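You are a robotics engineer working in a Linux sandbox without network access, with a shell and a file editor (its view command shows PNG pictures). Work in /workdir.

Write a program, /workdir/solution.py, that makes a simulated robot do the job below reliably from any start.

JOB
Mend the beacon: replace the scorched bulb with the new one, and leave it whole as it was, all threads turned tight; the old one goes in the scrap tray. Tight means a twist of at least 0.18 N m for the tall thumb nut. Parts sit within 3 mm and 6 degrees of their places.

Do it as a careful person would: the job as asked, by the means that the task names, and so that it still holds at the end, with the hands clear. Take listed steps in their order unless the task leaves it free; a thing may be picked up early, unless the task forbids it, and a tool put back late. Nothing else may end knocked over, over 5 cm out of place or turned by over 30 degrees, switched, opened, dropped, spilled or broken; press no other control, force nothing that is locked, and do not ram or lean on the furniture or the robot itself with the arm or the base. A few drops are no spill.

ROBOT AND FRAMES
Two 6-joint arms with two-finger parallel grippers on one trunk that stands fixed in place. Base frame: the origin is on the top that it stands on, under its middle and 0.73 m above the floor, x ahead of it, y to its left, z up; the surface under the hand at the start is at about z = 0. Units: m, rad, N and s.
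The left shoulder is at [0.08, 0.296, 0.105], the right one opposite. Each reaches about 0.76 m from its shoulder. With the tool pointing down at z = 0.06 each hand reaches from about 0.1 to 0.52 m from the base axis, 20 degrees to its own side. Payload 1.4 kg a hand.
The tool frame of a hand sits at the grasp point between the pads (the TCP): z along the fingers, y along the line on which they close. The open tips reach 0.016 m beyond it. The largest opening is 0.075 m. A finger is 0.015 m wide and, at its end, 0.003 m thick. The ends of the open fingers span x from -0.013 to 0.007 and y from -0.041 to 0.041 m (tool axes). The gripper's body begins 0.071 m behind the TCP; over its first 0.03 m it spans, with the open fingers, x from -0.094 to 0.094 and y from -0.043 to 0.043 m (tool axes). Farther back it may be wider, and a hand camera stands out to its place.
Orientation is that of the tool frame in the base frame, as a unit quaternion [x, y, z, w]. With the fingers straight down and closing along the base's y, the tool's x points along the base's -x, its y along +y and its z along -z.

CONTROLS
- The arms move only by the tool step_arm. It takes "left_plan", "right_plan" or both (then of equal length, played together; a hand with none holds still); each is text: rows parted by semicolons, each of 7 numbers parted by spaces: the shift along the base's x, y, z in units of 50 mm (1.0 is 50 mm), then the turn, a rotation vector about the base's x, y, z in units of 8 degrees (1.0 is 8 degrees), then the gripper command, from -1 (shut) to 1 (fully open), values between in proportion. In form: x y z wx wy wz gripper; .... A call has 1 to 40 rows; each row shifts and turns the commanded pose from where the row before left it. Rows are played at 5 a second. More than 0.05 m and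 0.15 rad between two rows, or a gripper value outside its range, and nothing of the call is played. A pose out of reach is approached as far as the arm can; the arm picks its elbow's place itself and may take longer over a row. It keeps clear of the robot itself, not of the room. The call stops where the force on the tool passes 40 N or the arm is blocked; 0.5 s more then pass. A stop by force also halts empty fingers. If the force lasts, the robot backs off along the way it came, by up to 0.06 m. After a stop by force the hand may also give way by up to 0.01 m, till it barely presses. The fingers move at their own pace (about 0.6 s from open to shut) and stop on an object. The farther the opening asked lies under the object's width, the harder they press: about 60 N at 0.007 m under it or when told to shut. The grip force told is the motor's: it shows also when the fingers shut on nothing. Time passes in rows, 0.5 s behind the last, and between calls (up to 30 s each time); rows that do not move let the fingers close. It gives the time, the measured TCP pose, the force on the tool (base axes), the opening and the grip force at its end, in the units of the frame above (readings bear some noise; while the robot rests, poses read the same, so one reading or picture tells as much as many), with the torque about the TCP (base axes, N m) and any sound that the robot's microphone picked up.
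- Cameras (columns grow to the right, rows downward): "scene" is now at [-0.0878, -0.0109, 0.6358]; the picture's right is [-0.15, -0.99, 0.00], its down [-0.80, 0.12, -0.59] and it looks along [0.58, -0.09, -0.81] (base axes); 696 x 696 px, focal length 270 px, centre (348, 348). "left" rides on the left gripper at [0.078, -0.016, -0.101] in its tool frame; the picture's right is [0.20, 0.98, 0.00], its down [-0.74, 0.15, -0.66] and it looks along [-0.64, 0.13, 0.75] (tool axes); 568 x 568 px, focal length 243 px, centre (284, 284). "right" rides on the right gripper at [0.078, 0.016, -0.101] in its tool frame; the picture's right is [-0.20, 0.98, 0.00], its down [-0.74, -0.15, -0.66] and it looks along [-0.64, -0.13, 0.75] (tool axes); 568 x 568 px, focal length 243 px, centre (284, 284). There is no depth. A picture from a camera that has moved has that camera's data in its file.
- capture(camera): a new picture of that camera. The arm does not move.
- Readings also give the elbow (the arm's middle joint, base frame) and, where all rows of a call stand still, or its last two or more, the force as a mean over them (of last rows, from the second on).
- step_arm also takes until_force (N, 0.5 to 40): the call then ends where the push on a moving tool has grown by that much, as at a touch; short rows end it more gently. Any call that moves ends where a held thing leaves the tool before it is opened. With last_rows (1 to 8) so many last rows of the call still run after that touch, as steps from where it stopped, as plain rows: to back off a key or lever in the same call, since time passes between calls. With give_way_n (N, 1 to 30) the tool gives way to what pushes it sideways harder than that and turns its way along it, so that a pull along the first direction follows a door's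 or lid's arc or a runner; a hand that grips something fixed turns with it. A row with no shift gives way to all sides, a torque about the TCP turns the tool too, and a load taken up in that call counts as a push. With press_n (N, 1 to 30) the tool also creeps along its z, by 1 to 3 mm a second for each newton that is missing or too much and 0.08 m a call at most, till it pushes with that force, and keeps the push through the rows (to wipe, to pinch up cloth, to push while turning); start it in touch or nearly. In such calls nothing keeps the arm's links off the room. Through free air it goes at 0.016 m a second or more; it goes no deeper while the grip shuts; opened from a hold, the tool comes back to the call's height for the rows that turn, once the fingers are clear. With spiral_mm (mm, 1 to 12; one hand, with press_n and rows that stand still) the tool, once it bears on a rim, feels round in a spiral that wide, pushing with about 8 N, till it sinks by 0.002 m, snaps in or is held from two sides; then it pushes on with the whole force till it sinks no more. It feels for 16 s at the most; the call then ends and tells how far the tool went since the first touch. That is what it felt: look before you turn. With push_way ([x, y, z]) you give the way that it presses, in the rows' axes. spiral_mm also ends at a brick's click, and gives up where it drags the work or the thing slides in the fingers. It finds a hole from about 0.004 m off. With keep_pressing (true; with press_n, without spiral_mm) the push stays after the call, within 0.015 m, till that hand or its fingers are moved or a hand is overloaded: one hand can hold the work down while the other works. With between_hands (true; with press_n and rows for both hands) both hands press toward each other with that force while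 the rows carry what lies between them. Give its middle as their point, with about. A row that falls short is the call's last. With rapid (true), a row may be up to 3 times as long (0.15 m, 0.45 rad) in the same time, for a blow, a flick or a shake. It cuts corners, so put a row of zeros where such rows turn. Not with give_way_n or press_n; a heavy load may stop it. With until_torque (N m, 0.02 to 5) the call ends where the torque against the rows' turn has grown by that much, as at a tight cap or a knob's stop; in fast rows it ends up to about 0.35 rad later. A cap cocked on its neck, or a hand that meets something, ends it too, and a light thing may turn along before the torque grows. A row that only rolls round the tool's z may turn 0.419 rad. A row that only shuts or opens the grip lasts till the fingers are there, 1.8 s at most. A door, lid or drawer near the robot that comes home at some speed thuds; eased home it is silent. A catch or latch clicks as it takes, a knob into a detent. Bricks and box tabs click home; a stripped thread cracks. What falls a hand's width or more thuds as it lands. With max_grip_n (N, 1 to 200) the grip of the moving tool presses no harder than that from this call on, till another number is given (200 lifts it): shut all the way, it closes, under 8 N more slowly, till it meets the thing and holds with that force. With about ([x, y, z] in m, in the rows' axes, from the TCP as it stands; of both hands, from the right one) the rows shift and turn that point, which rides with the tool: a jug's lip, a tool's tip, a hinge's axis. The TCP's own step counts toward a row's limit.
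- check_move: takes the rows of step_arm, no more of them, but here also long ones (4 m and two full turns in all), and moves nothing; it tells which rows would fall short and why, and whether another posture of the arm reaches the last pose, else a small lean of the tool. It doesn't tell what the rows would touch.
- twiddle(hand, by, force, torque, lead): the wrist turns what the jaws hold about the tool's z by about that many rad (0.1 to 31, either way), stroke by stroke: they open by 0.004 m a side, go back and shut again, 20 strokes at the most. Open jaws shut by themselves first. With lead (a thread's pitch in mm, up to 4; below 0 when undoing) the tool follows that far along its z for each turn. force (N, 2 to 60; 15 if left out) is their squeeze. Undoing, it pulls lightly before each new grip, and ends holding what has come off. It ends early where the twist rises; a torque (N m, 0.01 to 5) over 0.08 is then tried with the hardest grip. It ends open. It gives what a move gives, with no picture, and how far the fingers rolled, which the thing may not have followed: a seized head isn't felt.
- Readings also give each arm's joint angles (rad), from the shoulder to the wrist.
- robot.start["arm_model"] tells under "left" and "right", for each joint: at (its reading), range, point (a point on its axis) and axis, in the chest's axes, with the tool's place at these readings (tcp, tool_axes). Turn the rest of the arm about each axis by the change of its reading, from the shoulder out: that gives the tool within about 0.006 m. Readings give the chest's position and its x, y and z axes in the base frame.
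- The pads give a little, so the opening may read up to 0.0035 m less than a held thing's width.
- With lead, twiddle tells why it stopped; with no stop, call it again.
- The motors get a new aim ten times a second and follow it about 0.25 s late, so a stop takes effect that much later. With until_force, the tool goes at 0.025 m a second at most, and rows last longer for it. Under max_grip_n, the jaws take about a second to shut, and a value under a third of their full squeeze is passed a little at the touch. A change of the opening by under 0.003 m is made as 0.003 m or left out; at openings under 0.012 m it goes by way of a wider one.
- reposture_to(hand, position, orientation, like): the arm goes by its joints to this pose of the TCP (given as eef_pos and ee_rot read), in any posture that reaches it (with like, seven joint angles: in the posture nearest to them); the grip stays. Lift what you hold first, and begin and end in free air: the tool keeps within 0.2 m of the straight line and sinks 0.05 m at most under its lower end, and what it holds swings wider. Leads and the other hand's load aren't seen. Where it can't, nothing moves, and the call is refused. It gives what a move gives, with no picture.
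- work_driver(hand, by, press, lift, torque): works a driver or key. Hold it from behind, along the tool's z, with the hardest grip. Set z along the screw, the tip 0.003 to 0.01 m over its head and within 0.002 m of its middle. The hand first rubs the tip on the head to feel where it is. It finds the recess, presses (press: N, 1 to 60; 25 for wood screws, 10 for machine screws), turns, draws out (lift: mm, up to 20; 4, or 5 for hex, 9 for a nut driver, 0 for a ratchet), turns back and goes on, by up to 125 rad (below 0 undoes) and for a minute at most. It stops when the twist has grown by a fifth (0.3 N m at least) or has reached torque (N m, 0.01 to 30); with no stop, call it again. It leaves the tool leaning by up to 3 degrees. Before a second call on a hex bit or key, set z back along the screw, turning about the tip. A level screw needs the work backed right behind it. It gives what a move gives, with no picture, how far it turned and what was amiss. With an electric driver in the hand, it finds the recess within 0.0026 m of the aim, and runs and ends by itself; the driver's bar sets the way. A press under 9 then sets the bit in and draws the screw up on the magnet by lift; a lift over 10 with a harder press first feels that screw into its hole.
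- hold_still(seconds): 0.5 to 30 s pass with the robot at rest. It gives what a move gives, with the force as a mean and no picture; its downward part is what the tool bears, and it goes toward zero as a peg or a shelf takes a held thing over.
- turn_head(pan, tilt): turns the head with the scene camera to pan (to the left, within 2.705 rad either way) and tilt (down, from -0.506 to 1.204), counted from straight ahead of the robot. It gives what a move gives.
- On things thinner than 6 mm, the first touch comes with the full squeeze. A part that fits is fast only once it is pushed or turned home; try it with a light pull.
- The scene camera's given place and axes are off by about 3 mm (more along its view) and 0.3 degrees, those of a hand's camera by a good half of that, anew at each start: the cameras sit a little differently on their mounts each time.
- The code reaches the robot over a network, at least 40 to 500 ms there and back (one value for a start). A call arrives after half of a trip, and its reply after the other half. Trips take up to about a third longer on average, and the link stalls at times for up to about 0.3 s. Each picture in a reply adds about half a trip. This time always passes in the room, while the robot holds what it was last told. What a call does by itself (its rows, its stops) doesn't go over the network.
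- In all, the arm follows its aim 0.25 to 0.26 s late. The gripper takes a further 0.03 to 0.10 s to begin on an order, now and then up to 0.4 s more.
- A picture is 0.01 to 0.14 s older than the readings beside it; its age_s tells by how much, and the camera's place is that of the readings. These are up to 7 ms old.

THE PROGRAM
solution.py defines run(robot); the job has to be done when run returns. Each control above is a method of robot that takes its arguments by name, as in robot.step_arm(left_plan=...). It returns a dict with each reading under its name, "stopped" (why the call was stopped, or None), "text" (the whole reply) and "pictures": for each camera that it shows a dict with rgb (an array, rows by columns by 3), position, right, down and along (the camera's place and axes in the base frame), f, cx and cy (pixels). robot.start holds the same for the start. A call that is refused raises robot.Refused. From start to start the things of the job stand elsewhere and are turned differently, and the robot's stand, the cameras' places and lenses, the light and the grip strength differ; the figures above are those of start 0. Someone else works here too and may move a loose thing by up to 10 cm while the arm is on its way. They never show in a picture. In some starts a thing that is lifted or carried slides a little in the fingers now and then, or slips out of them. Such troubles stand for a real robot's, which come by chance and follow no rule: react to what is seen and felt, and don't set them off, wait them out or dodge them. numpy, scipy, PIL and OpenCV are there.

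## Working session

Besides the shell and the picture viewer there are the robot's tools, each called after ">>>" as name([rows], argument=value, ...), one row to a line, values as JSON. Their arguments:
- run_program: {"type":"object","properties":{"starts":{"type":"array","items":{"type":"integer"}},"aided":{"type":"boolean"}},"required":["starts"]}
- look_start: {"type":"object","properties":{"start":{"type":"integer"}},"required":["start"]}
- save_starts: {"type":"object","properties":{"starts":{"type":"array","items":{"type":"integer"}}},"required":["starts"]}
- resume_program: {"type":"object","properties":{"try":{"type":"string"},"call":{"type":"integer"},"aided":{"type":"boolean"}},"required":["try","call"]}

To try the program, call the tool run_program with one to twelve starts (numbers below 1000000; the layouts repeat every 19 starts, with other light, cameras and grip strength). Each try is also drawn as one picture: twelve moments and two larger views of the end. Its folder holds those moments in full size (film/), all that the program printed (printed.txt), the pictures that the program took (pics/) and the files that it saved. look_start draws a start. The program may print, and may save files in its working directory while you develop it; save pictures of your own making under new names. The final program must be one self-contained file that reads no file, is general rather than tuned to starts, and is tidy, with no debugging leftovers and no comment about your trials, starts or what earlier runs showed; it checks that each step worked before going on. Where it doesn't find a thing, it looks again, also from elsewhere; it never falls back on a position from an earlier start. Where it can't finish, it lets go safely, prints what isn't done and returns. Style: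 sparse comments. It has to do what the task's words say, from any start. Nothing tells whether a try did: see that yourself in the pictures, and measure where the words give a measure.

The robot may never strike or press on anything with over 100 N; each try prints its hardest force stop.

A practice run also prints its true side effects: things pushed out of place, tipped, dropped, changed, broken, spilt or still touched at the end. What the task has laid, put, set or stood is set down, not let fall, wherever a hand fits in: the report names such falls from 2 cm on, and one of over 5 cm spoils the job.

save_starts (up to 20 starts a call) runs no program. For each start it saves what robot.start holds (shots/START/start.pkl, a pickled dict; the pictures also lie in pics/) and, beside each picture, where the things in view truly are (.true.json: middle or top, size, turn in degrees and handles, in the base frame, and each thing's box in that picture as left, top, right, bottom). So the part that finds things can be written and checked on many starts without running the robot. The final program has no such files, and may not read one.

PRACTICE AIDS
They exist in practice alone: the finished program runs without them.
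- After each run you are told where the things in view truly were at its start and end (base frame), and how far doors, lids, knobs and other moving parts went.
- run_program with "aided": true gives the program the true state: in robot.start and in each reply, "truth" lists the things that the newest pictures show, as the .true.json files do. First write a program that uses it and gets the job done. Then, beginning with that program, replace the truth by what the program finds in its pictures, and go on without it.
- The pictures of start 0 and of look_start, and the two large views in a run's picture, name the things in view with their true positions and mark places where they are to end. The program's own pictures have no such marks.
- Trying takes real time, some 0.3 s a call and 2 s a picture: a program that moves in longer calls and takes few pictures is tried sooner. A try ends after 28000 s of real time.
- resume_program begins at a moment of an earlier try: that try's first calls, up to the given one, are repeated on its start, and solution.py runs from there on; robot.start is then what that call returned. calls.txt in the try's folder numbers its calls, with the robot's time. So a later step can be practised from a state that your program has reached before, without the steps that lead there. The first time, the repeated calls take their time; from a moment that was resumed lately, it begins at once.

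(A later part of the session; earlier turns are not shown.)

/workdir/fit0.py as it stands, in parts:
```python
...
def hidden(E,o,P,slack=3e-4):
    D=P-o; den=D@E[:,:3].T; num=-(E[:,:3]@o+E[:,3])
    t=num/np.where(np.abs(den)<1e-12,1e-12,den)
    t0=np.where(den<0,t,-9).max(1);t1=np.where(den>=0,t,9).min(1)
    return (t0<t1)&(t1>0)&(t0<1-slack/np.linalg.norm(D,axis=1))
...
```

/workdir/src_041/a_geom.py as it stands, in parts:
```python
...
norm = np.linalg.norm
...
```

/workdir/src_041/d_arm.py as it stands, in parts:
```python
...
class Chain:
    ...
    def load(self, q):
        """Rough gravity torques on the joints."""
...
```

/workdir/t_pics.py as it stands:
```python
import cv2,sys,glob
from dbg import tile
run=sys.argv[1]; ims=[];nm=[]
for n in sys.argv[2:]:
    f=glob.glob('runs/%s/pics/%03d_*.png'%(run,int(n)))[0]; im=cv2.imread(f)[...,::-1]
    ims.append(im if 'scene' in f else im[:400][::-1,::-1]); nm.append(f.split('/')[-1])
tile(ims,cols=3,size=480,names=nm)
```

```bash
cd /workdir && sed -n 1690,2152p solution.py
```

```text
        options = {h: self.plan.vantage(h, point, away, turn, 0.15) for h in HANDS}
        hand = min(HANDS, key=lambda h: options[h][0] - 0.5 * (h == self.active) - 0.3 * (h in self.calibrated))
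        if np.isinf(options[hand][0]):
            return None
        self.calibrate(hand)
        self.travel(hand, options[hand][1])
        if self.rig.opening[hand] < FULL:
            self.rig.jaws(hand, FULL)
        return self.eyes.look(hand, busy)

    def confirm(self, part, T, side):
        """Look closely at where a lost part seems to be, from two sides."""
        eyes, p, best = self.eyes, part.centre(T), 0
        for turn, span in ((0.5, 0.022), (-0.6, 0.008)):
            view = self.peer(p, turn + side / 2)
            if view is None:
                return False
            fit = eyes.recognise(part, view, [T] + list(part.rests(p[:2], floor=eyes.floor(p), propped=True)), span)
            if fit.all_round < 0.32 or fit.merit < 14:
                return False
            T, p, best = fit.T, part.centre(fit.T), max(best, fit.merit)
        # The many wires of a lying guard match stray edges easily.
        if part is self.guard and lean(T) > 0.6 and best < 80:
            return False
        part.found_at(T)
        eyes.classify(part)
        return True

    def clues(self, part, side):
        """Poses that a lost part may have: on what it may have fallen onto, as the head sees, then as the hands see."""
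        eyes, B = self.eyes, self.cal.beacon()
        last = carry(B, (0, -0.08, 0)) if part.pose is None else part.centre() * (1, 1, 0)
        tops = [carry(B, TOP * UP), carry(self.room.tray, TRAY_FLOOR * UP)] if part.fallen() else []
        places = [carry(B, (x, y, 0)) for x, y in ROUND_ABOUT]

        def looks(points):
            for point in points:
                view = self.peer(point, side, 0.12 if point[2] else 0.17)
                if view is not None:
                    yield from eyes.on_furniture(part, view, point) if point[2] else eyes.sightings(part, view)

        yield from looks([p for p in tops if abs(p[2] - eyes.floor(last)) < 0.001])
        self.stow()
        yield from eyes.sightings(part, eyes.look('scene'))
        yield from looks([last] + sorted(places + tops, key=lambda p: norm(p - last)))

    def search(self, part):
        """Find a lost part, each round from another side; at first, places where taking it fails are passed over."""
        for side in 0.0, 0.9, -0.9, 0.4:
            tried = [p for p in self.misses if sum(norm(p - q) < 0.015 for q in self.misses) > 2]
            for T in self.clues(part, side):
                if all(norm(part.centre(T) - p) > 0.015 for p in tried):
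                    if self.confirm(part, T, side):
                        return
                    tried.append(part.centre(T))
            part.left_alone, self.misses = False, []
            self.room.fence(LEEWAY)
        raise Trouble('the %s is not to be seen' % part.name)

    def miss(self, part, why):
        """The setback for a part that was not where or how it seemed to be."""
        if part.place != 'seat':
            part.place = 'lost'
            self.misses.append(part.centre())
        return Setback(why)

    # ---- taking and putting down

    def approach(self, hand, part, grip, opening, rise):
        """Bring the open fingers round a part."""
        rig = self.rig
        self.calibrate(hand)
        for _ in range(3):
            self.travel(hand, raised(part.pose @ grip, rise))
            rig.jaws(hand, opening)
            view, before = self.eyes.look(hand, part), part.pose
            if part.place == 'seat':
                if part.threaded and not part.untouched:
                    self.check_seat(part, view, self.height(part))
                break
            # The fingers hide most of a lying guard, which the search has only just measured.
            if not self.eyes.refind(part, view) and (part is not self.guard or part.upright()):
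                raise self.miss(part, 'the %s is no longer there' % part.name)
            self.eyes.classify(part)
            cost = self.plan.reach_cost(hand, part, (part.pose @ grip)[None], opening, rise)[0]
            if lean(inv(before) @ part.pose) > 0.2 or np.isinf(cost):
                raise Setback('the %s has moved' % part.name)
            if norm(part.centre() - part.centre(before)) < 0.008:
                break
        T, part.left_alone = part.pose @ grip, False
        self.permit(hand, T)
        with self.venture(hand, T):
            rig.creep(hand, raised(T, rise))
            if not part.upright():
                rig.creep(hand, T @ DRAWN_BACK, pace=0.005)
            if rig.creep(hand, T, pace=0.005) > 0.005:
                raise Setback('the fingers met something at the %s' % part.name)

    def grasp(self, hand, part, grip):
        rig = self.rig
        width = rig.jaws(hand, 0.0, part.force)
        widest = part.pinched(grip)[1] if part.upright() else max(part.pinched(grip)[1], 2 * part.radius)
        if not part.pinched(grip)[1] - 0.005 < width < widest + 0.003:
            self.room.shunned.append((hand, part.pose @ grip))
            raise self.miss(part, 'the grip on the %s reads %.4f m' % (part.name, width))
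        part.hold(hand, inv(part.pose) @ rig.tool(hand))
        part.taken_from = heading(grip[:3, 2] - grip[:3, 0])

    def lift(self, hand, part):
        rig, T = self.rig, self.rig.tool(hand)
        was, part.place, part.untouched = part.place, 'hand', False
        top = raised(T, self.plan.rise(part, was in ('seat', 'perch')))
        if was not in ('seat', 'perch'):
            return rig.glide(hand, top, 0.01)
        rig.creep(hand, top, pace=0.004)
        for pull in (8, 16):
            if rig.tool(hand)[2, 3] < top[2, 3] - 0.008:
                rig.creep(hand, top, -pull)
        if rig.tool(hand)[2, 3] < top[2, 3] - 0.008:
            part.place = 'seat'
            raise Setback('the %s does not come off' % part.name)

    def take(self, part, goals):
        """Pick a part up for the first of the goals that can be reached; returns that goal."""
        self.room.make_way(part)
        for goal in goals:
            choice = self.plan.taking(part, goal)
            if choice:
                hand, grip = choice
                self.approach(hand, part, grip, self.plan.opening(part, grip),
                              self.plan.rise(part, part.place in ('seat', 'perch')))
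                self.grasp(hand, part, grip)
                self.lift(hand, part)
                return goal
        if part.place == 'table' and not self.room.shunned:
            self.shove(part)
        self.room.shunned.clear()
        raise self.miss(part, 'no hand can take the %s as it lies' % part.name)

    def shove(self, part):
        """Push a part out of a corner, or off its awkward side, with the shut fingers."""
        rig, choice = self.rig, self.plan.shoving(part)
        if choice:
            hand, first, last = choice
            self.calibrate(hand)
            rig.jaws(hand, 0.0)
            self.travel(hand, raised(first, RISE))
            self.eyes.look(hand, part)
            self.permit(hand, first, last)
            part.place, part.left_alone = 'lost', False
            rig.creep(hand, first, pace=0.005)
            rig.glide(hand, last, 0.004)

    def holds(self, part):
        return self.rig.width(part.hand) > 0.35 * part.width

    def feel(self, part, by_sight=True):
        """Check by width and by sight how a part sits in the hand; returns whether it has slid."""
        if not self.holds(part):
            raise Setback('the %s has slipped out' % part.name)
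        view = self.eyes.look(part.hand)
        return by_sight and self.eyes.in_hand(part, view)

    def tray_stays(self, hand):
        """Look for the tray under the hand, else from the head; returns whether it is where it was."""
        before = self.room.tray
        if not self.eyes.refind_tray(self.eyes.latest):
            self.travel(hand)
            self.active = hand
            self.eyes.find_tray(self.eyes.look('scene'))
            return False
        return norm(gap(before, self.room.tray)[:3]) < 0.012

    def bear(self, part, goal):
        """Carry a part to above its goal, minding that it may slide; returns the goal pose."""
        for _ in range(4):
            cost, G = self.plan.placing(part.hand, part, part.grip, goal)
            if np.isinf(cost):
                self.room.shunned += [(part.hand, self.room.seat(part) @ part.grip)] if goal == 'seat' else []
                break
            self.travel(part.hand, raised(G @ part.grip, self.plan.rise(part, goal == 'seat')))
            if not self.feel(part) and (goal != 'tray' or self.tray_stays(part.hand)):
                self.permit(part.hand, G @ part.grip)
                return G
        raise Setback('no good way to put down the %s' % part.name)

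    def release(self, part, place, T, rise):
        rig, hand = self.rig, part.hand
        if not self.holds(part):
            raise Setback('the %s has slipped out' % part.name)
        rig.relax(hand)
        part.place, part.pose = place, T
        rig.jaws(hand, self.plan.opening(part, part.grip))
        rig.glide(hand, raised(rig.tool(hand), rise), 0.01)
        return self.eyes.look(hand, part)

    def set_down(self, part, goal):
        rig, hand = self.rig, part.hand
        G = self.bear(part, goal)
        floor = TRAY_FLOOR if goal == 'tray' else 0.0
        G = part.laid(pose(R=G[:3, :3]), part.centre(G)[:2], floor)
        T = raised(G @ part.grip, self.plan.overhang(G @ part.grip, floor - 0.003))
        rig.glide(hand, raised(T, 0.012), 0.012)
        if rig.creep(hand, T, 2.5) > 0.008:
            raise Setback('something is under the %s' % part.name)
        view = self.release(part, 'table', part.settled(rig.tool(hand) @ inv(part.grip), floor), RISE)
        if not self.eyes.refind(part, view):
            part.place = 'lost'
            raise Setback('the %s did not stay where it was put' % part.name)
        self.eyes.classify(part)
        part.left_alone = True

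    def fit_on(self, part):
        """Lower a part onto its seat, trying round about while it meets the rim."""
        rig, hand = self.rig, part.hand
        G = inv(self.cal.beacon()) @ self.bear(part, 'seat')
        stop = THREAD if part.threaded else 0.0

        def tool(height, aside=(0, 0)):
            return shifted(self.cal.beacon() @ G, (*aside, height)) @ part.grip

        def line_up(height, within):
            for _ in range(3):
                rig.settle(hand, tool(height), within, 2)
                # This low, the beacon's edges show through the diffuser and mislead the eye.
                self.feel(part, by_sight=part is not self.diffuser)
                if norm(gap(rig.tool(hand), tool(height))[:2]) < 1.3 * within:
                    break

        def goes_in(aside):
            if part.mouth - stop > 0.007:
                rig.creep(hand, tool(part.mouth - 0.006, aside), 2, 0.002)
                if rig.tool(hand)[2, 3] > tool(part.mouth - 0.003)[2, 3]:
                    return False
            rig.creep(hand, tool(stop, aside), 2.5, 0.002)
            return rig.tool(hand)[2, 3] < tool(stop + 0.0024)[2, 3]

        def goes_over(aside):
            rig.settle(hand, tool(part.clear + 0.005, aside), 0.001, 2)
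            return rig.creep(hand, tool(part.clear - 0.016, aside), pace=0.005) < 0.005

        if part.clear > part.mouth + 0.005:
            if not any(goes_over(aside) for aside in PECKS[:1] + PECKS):
                raise Setback('the %s does not go over what it covers' % part.name)
            rig.creep(hand, tool(part.mouth + 0.004), pace=0.005)
        for k, aside in enumerate(PECKS):
            if k % 3 == 0 or part is self.guard:
                line_up(part.mouth + 0.004, 0.0008 if part.threaded else 0.0005)
            if goes_in(aside):
                break
            rig.creep(hand, tool(part.mouth + 0.004, PECKS[(k + 1) % len(PECKS)]))
        else:
            rig.creep(hand, tool(part.clear + part.slack), pace=0.005)
            raise Setback('the %s does not go onto its seat' % part.name)
        if part is self.new:
            self.push_home(part)
        if part.threaded:
            self.start_thread(part)
        view = self.release(part, 'seat', raised(self.cal.beacon() @ G, stop), min(RISE, self.plan.rise(part, True)))
        self.check_seat(part, view, stop)

    def check_seat(self, part, view, height=0.0):
        """Make sure by sight that a part is on its seat, in doubt from more sides; returns how far it is off."""
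        def amiss(off):
            return not part.threaded and (lean(off) > 0.05 or abs(heading(off[:, 0])) > 0.06
                                          or max(norm(off[:2, 3]), off[2, 3]) > 0.003)

        good, bad = [], []
        for turn in (None,) if part.threaded else (None, 0.6, -0.6, 1.2):
            view = view if turn is None else self.peer(part.centre(), turn, 0.1, part)
            off = None if view is None else self.eyes.seated(part, view, height)
            if off is not None:
                (bad if amiss(off) else good).append(off)
            if len(good) > len(bad) or len(bad) > 1:
                break
        if len(good) > len(bad):
            return good[-1]
        part.place, part.pose = ('perch', part.pose @ bad[-1]) if bad else ('lost', part.pose)
        raise Setback('the %s does not sit right' % part.name)

    def push_home(self, bulb):
        rig, hand = self.rig, bulb.hand
        q, rig.heard = rig.q(hand), ''
        for force in (10, 14, 17, 20, 23, 26, 29, 32):
            rows = rig.rows(hand, [rig.pushing(hand, q, force)], 0.004)
            if rig.play(hand, rows + rows[-1:], may_stop=True) or 'snap' in rig.heard:
                break
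        rig.play(hand, rig.rows(hand, [q], 0.005))
        if 'snap' not in rig.heard:
            raise Setback('the bulb did not snap in')

    def bring(self, part, goal):
        """Get a part to stand on the 'table', or into the 'tray', or onto its 'seat'."""
        def step():
            if part.place == 'lost':
                self.search(part)
            if part.place == goal and (goal != 'table' or part.upright() and part.left_alone):
                return True
            if part.place == 'hand':
                can_stand = np.isfinite(self.plan.placing(part.hand, part, part.grip, 'stand')[0])
                return self.set_down(part, 'stand' if can_stand else 'rest')
            if part.threaded and part.place == 'seat':
                self.unscrew(part)
                return self.set_down(part, 'stand')
            if goal == 'tray':
                goals = ['tray', 'between', 'lie']
            elif part.upright():
                goals = ['seat', 'between'] if goal == 'seat' else ['stand']
            else:
                goals = ['stand', 'lie']
            reached = self.take(part, goals)
            return self.fit_on(part) if reached == 'seat' else self.set_down(part, reached)

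        self.misses = []
        self.persist(step, 'bring the %s to the %s' % (part.name, goal), 16)

    # ---- the nuts

    def round_nut(self, nut, tilt, yaws):
        return raised(pose(self.room.seat(nut)[:3, 3]) @ nut.held_at(yaws, tilt), self.height(nut))

    def height(self, nut):
        return nut.pose[2, 3] - nut.seat[2, 3]

    def wind(self, nut, angle):
        nut.pose = raised(self.room.seat(nut), np.clip(self.height(nut) + angle / TURN * PITCH, 0, THREAD))
        nut.untouched = False

    def reach_nut(self, nut, undo):
        choice = self.plan.sweep(nut)
        if not choice:
            raise Setback('no hand has room to turn the nut')
        hand, tilt, low, high = choice
        start, end = (low, high) if undo else (high, low)
        self.approach(hand, nut, inv(nut.pose) @ self.round_nut(nut, tilt, start), nut.width + 0.012, 0.03)
        self.permit(hand, *self.round_nut(nut, tilt, np.linspace(start, end, 6)))
        return hand, tilt, start, end

    def arc(self, hand, nut, tilt, a, b, opening, start=None, swing=0.28):
        yaws = np.linspace(a, b, 2 + int(abs(b - a) / swing / 0.95))[1:]
        qs = self.rig.joints(hand, self.round_nut(nut, tilt, yaws))
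        rows = self.rig.rows(hand, qs, swing=swing, start=start, opening=opening)
        return rows + rows[-1:]

    def strokes(self, nut, sweep, angle, bite):
        """Turn a nut by about that angle in whole strokes; begins open at the sweep's start, ends shut at its end."""
        rig, (hand, tilt, start, end) = self.rig, sweep
        wide, shut, rows = nut.width + 0.012, nut.width - bite, [(rig.aim[hand], nut.width + 0.012)]
        for k in range(max(1, int(round(angle / abs(end - start))))):
            if k:
                rows += [(rows[-1][0], wide)] + self.arc(hand, nut, tilt, end, start, wide, rows[-1][0])
            self.wind(nut, end - start)
            rows += [(rows[-1][0], shut)] + self.arc(hand, nut, tilt, start, end, shut, rows[-1][0])
        rig.play(hand, rows[1:], rapid=True, max_grip_n=200)
        if abs(rig.width(hand) - nut.width) > 0.004:
            raise Setback('the fingers lost the nut')

    def return_stroke(self, nut, sweep):
        rig, (hand, tilt, start, end) = self.rig, sweep
        wide = nut.width + 0.012
        rig.play(hand, [(rig.aim[hand], wide)] + self.arc(hand, nut, tilt, end, start, wide), rapid=True)

    def unscrew(self, nut):
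        """Undo a nut until a light pull brings it off; ends with it in the hand."""
        rig, sweep = self.rig, self.reach_nut(nut, True)
        hand = sweep[0]
        for angle in [(THREAD - self.height(nut)) / PITCH * TURN + 1.5] + [2.5] * 12:
            self.strokes(nut, sweep, angle, 0.005)
            aim, T = rig.aim[hand], rig.tool(hand)
            rig.glide(hand, raised(T, 0.01), 0.004)
            if rig.tool(hand)[2, 3] > T[2, 3] + 0.004:
                nut.pose = raised(self.room.seat(nut), THREAD)
                nut.hold(hand, inv(nut.pose) @ T)
                nut.place = 'hand'
                rig.jaws(hand, 0.0, nut.force)
                return rig.glide(hand, raised(T, 0.026), 0.008)
            rig.play(hand, [(aim, rig.opening[hand])] * 2)
            self.return_stroke(nut, sweep)
        raise Setback('the nut does not come off')

    def start_thread(self, nut):
        rig, hand = self.rig, nut.hand
        axis = pose(self.room.seat(nut)[:3, 3])
        qs = rig.joints(hand, axis @ about('z', np.linspace(0, -0.8, 8)[1:]) @ inv(axis) @ rig.tool(hand))
        rig.play(hand, rig.rows(hand, [rig.pushing(hand, q, 2) for q in qs]))

    def tighten(self, nut):
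        """Run a nut down with a light grip, then turn it firmly until the twist is there."""
        rig, sweep = self.rig, self.reach_nut(nut, False)
        hand, tilt, start, end = sweep
        free = self.height(nut) / PITCH * TURN - 2 * (start - end)
        if free > 0:
            self.strokes(nut, sweep, free, 0.003)
            self.return_stroke(nut, sweep)
        for _ in range(int(4 * TURN / (start - end))):
            rig.jaws(hand, nut.width - 0.007)
            yaw = start
            while yaw > end + 0.05 and abs(rig.twist(hand)) < TIGHT:
                to = end if abs(rig.twist(hand)) < 0.17 and yaw == start else max(end, yaw - 0.1)
                if rig.play(hand, self.arc(hand, nut, tilt, yaw, to, rig.opening[hand], swing=0.13), True,
                            **({'until_torque': 0.2} if yaw - to > 0.13 else {})):
                    to = min(start - 0.01, start + wrap(heading(np.cross(rig.tool(hand)[:3, 1], UP)) - start))
                self.wind(nut, to - yaw)
                yaw = to
            nut.twist = abs(rig.twist(hand))
            rig.relax(hand)
            if nut.twist >= TIGHT:
                break
            self.return_stroke(nut, (hand, tilt, start, yaw))
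        rig.jaws(hand, nut.width + 0.012)
        rig.glide(hand, raised(rig.tool(hand), 0.03), 0.01)
        return self.check_seat(nut, self.eyes.look(hand, nut))[2, 3] < 0.003 and nut.twist >= TIGHT

    def fasten(self, nut):
        def step():
            self.bring(nut, 'seat')
            if self.tighten(nut):
                nut.pose = self.room.seat(nut)
                return True
            print('the nut is not down tight; taking it off to start again')
            self.bring(nut, 'table')

        self.persist(step, 'tighten the nut', 4)

    # ---- the whole

    def steps(self):
        covers = [self.guard, self.lens, self.diffuser]
        yield 'find the things', self.survey
        yield 'stand the new bulb up', lambda: self.bring(self.new, 'table')
        for part in self.nuts + covers:
            yield 'take off the ' + part.name, lambda part=part: self.bring(part, 'table')
        yield 'put the scorched bulb in the tray', lambda: self.bring(self.old, 'tray')
        for part in [self.new] + covers[::-1]:
            yield 'fit the ' + part.name, lambda part=part: self.bring(part, 'seat')
        for nut in self.nuts[::-1]:
            yield 'fit and tighten a thumb nut', lambda nut=nut: self.fasten(nut)
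        yield 'withdraw the hands', lambda: self.persist(lambda: not self.stow(), 'withdraw the hands', 3)

    def give_up(self):
        def step():
            if self.held():
                self.set_down(self.held(), 'rest')
            self.stow()
            return True

        try:
            self.persist(step, 'let go', 3)
        except Trouble as trouble:
            print(trouble)


def run(robot):
    job = Job(robot)
    steps = list(job.steps())
    for i, (name, step) in enumerate(steps):
        try:
            step()
        except Exception as trouble:
            print('Stopped: %s. Not done: %s.' % (trouble, ', '.join(name for name, _ in steps[i:])))
            job.give_up()
            return
    print('The beacon is mended.')
```

```bash
cd /workdir && python t_pics.py 041_start1036 181 188 196 199 202 205 213 220 224 && grep -n "^TIGHT\|def twist" -A6 solution.py | head -40
```

```text
822:    def twist(self, hand):
823-        return self.now[hand + '_ft_torque'][2]
824-
825-    def look(self, name):
826-        view = View(self.call('capture', camera=name)['pictures'][name], name)
827-        if name == 'scene':
828-            view.T = self.cal.camera(view)
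--
1547:TIGHT = 0.44  # N m as read: the 0.18 asked for, with room for the friction and noise in the reading
1548-
1549-
1550-class Job:
1551-    def __init__(self, robot):
1552-        self.rig = Rig(robot)
1553-        self.room = Room(self.rig)
```

View /workdir/v/m.png

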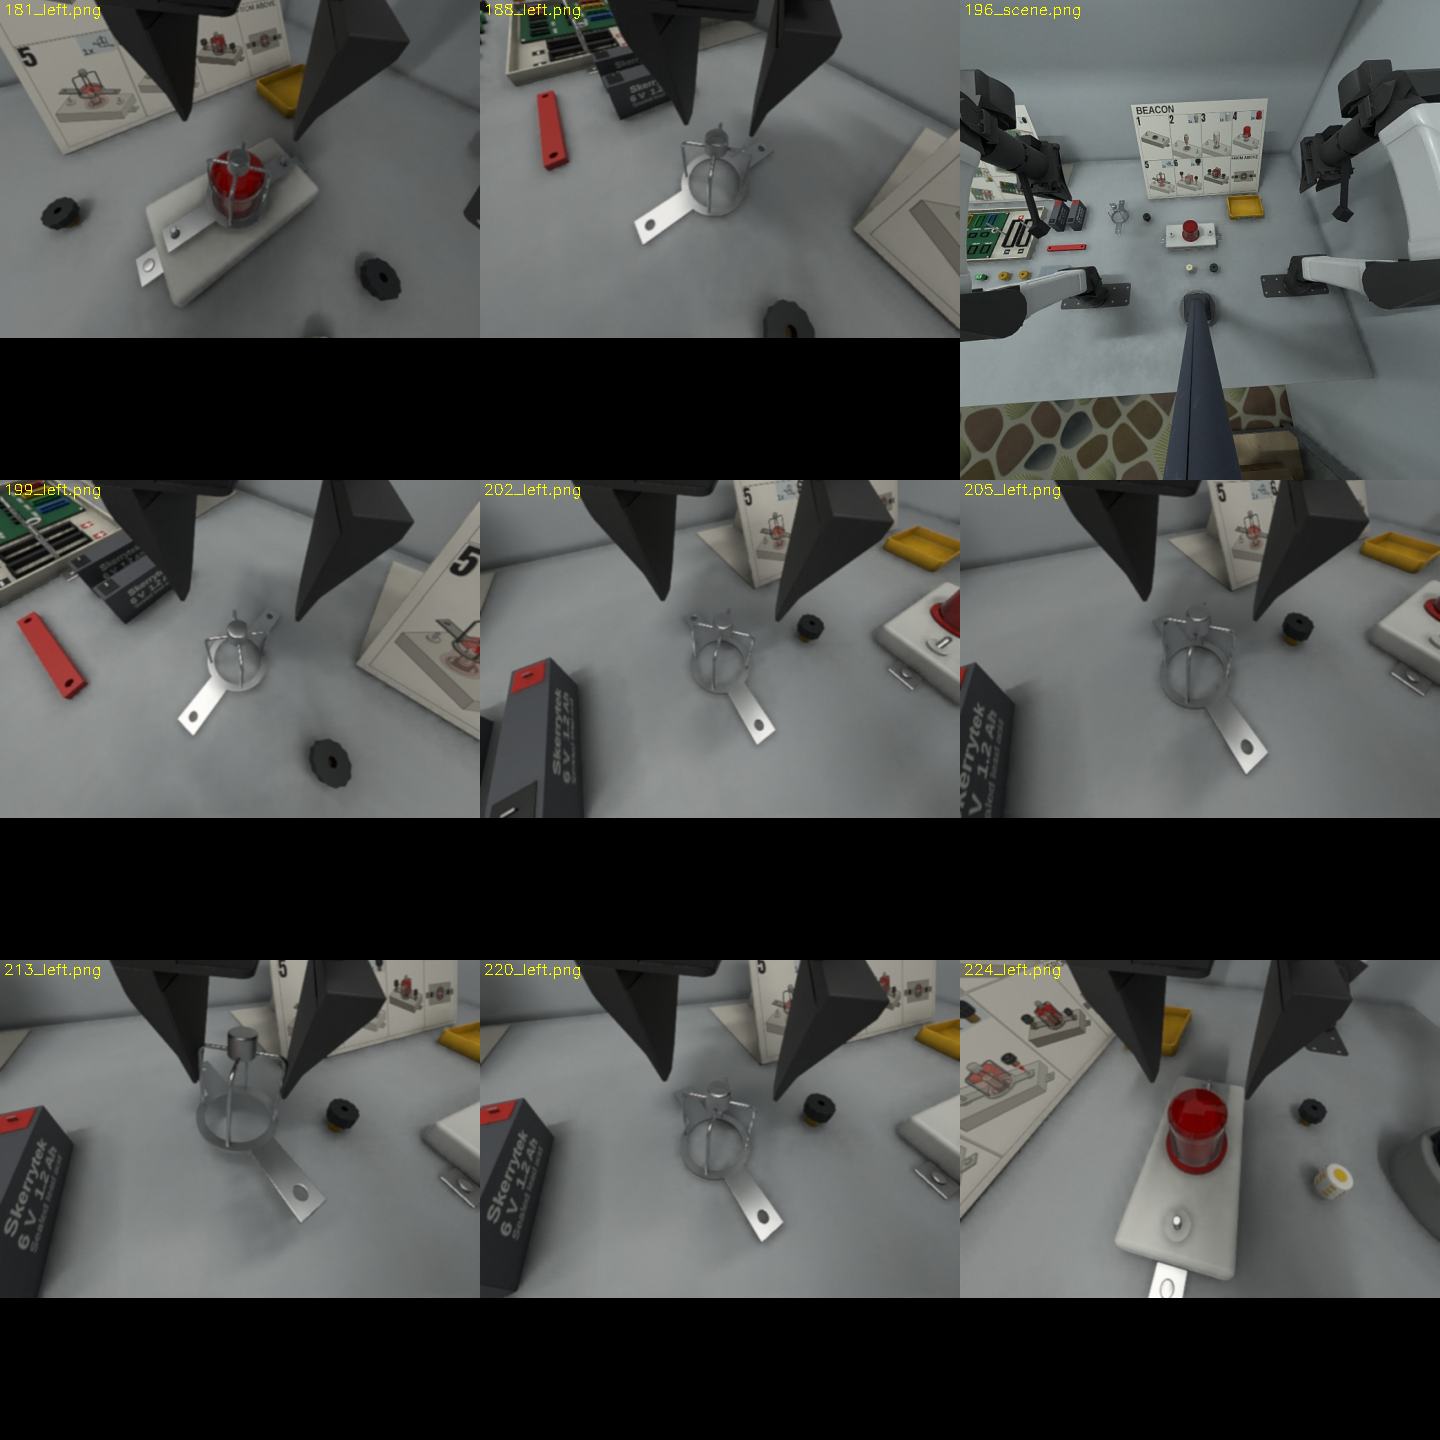

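```bash
cd /workdir && cat runs/041_start1036/pics/224_left.json; cat > t_hidden.py <<'E'
import sys,glob,json,cv2,numpy as np
run=sys.argv[1]
B={3:None}
rows=[]
for arg in sys.argv[2:]:
    s,bx,by=arg.split(':'); b=np.array([float(bx),float(by),0.04])
    seq=[]
    for f in sorted(glob.glob('runs/%s_start%s/pics/*.json'%(run,s))):
        if 'scene' in f or 'true' in f: continue
        j=json.load(open(f)); p=np.array(j['position']); R=np.array([j['right'],j['down'],j['along']])
        sg=1 if 'left' in f else -1
        C=np.array([[0.2*sg,0.98,0],[-0.74,0.15*sg,-0.66],[-0.64,0.13*sg,0.75]])
        Rt=R.T@C; tcp=p-Rt@np.array([0.078,-0.016*sg,-0.101])
        seq.append((f,np.linalg.norm((tcp-b)[:2])<0.028 and tcp[2]<0.16,R@(b-p),j))
    groups=[]
    for k,x in enumerate(seq):
        if x[1]:
            if k and seq[k-1][1]: groups[-1].append(x)
            else: groups.append([x])
    tiles=[]
    for g in groups[-4:]:
        f,_,c,j=g[-1]; u,v=int(j['cx']+j['f']*c[0]/c[2]),int(j['cy']+j['f']*c[1]/c[2])
        im=cv2.copyMakeBorder(cv2.imread(f[:-5]+'.png'),200,200,200,200,cv2.BORDER_CONSTANT)
        t=cv2.resize(im[v+110:v+290,u+110:u+290][::-1,::-1],(200,200)).copy()
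        cv2.putText(t,s+' '+f.split('/')[-1][:3],(2,12),0,0.4,(0,255,255),1); tiles.append(t)
    rows.append(np.hstack(tiles))
if len(rows)%2: rows.append(rows[0]*0)
cv2.imwrite('v/hidden.png',np.vstack([np.hstack(rows[i:i+2]) for i in range(0,len(rows),2)]))
E
python t_hidden.py 041 1036:.24:.01 1037:.34:.01 1038:.24:.01 1039:.24:.01 1040:.24:.01 1041:.29:-.09 1042:.24:.01 1043:.34:-.04 1044:.24:.01 1045:.24:.01 1046:.29:.01 1047:.24:.01
```

```text
{"position": [0.2246, 0.0926, 0.2165], "right": [0.9891, 0.1473, 0.0042], "down": [0.089, -0.6205, 0.7792], "along": [0.1173, -0.7703, -0.6267], "f": 242.6, "cx": 284.0, "cy": 284.0, "age_s": 0.047}
```

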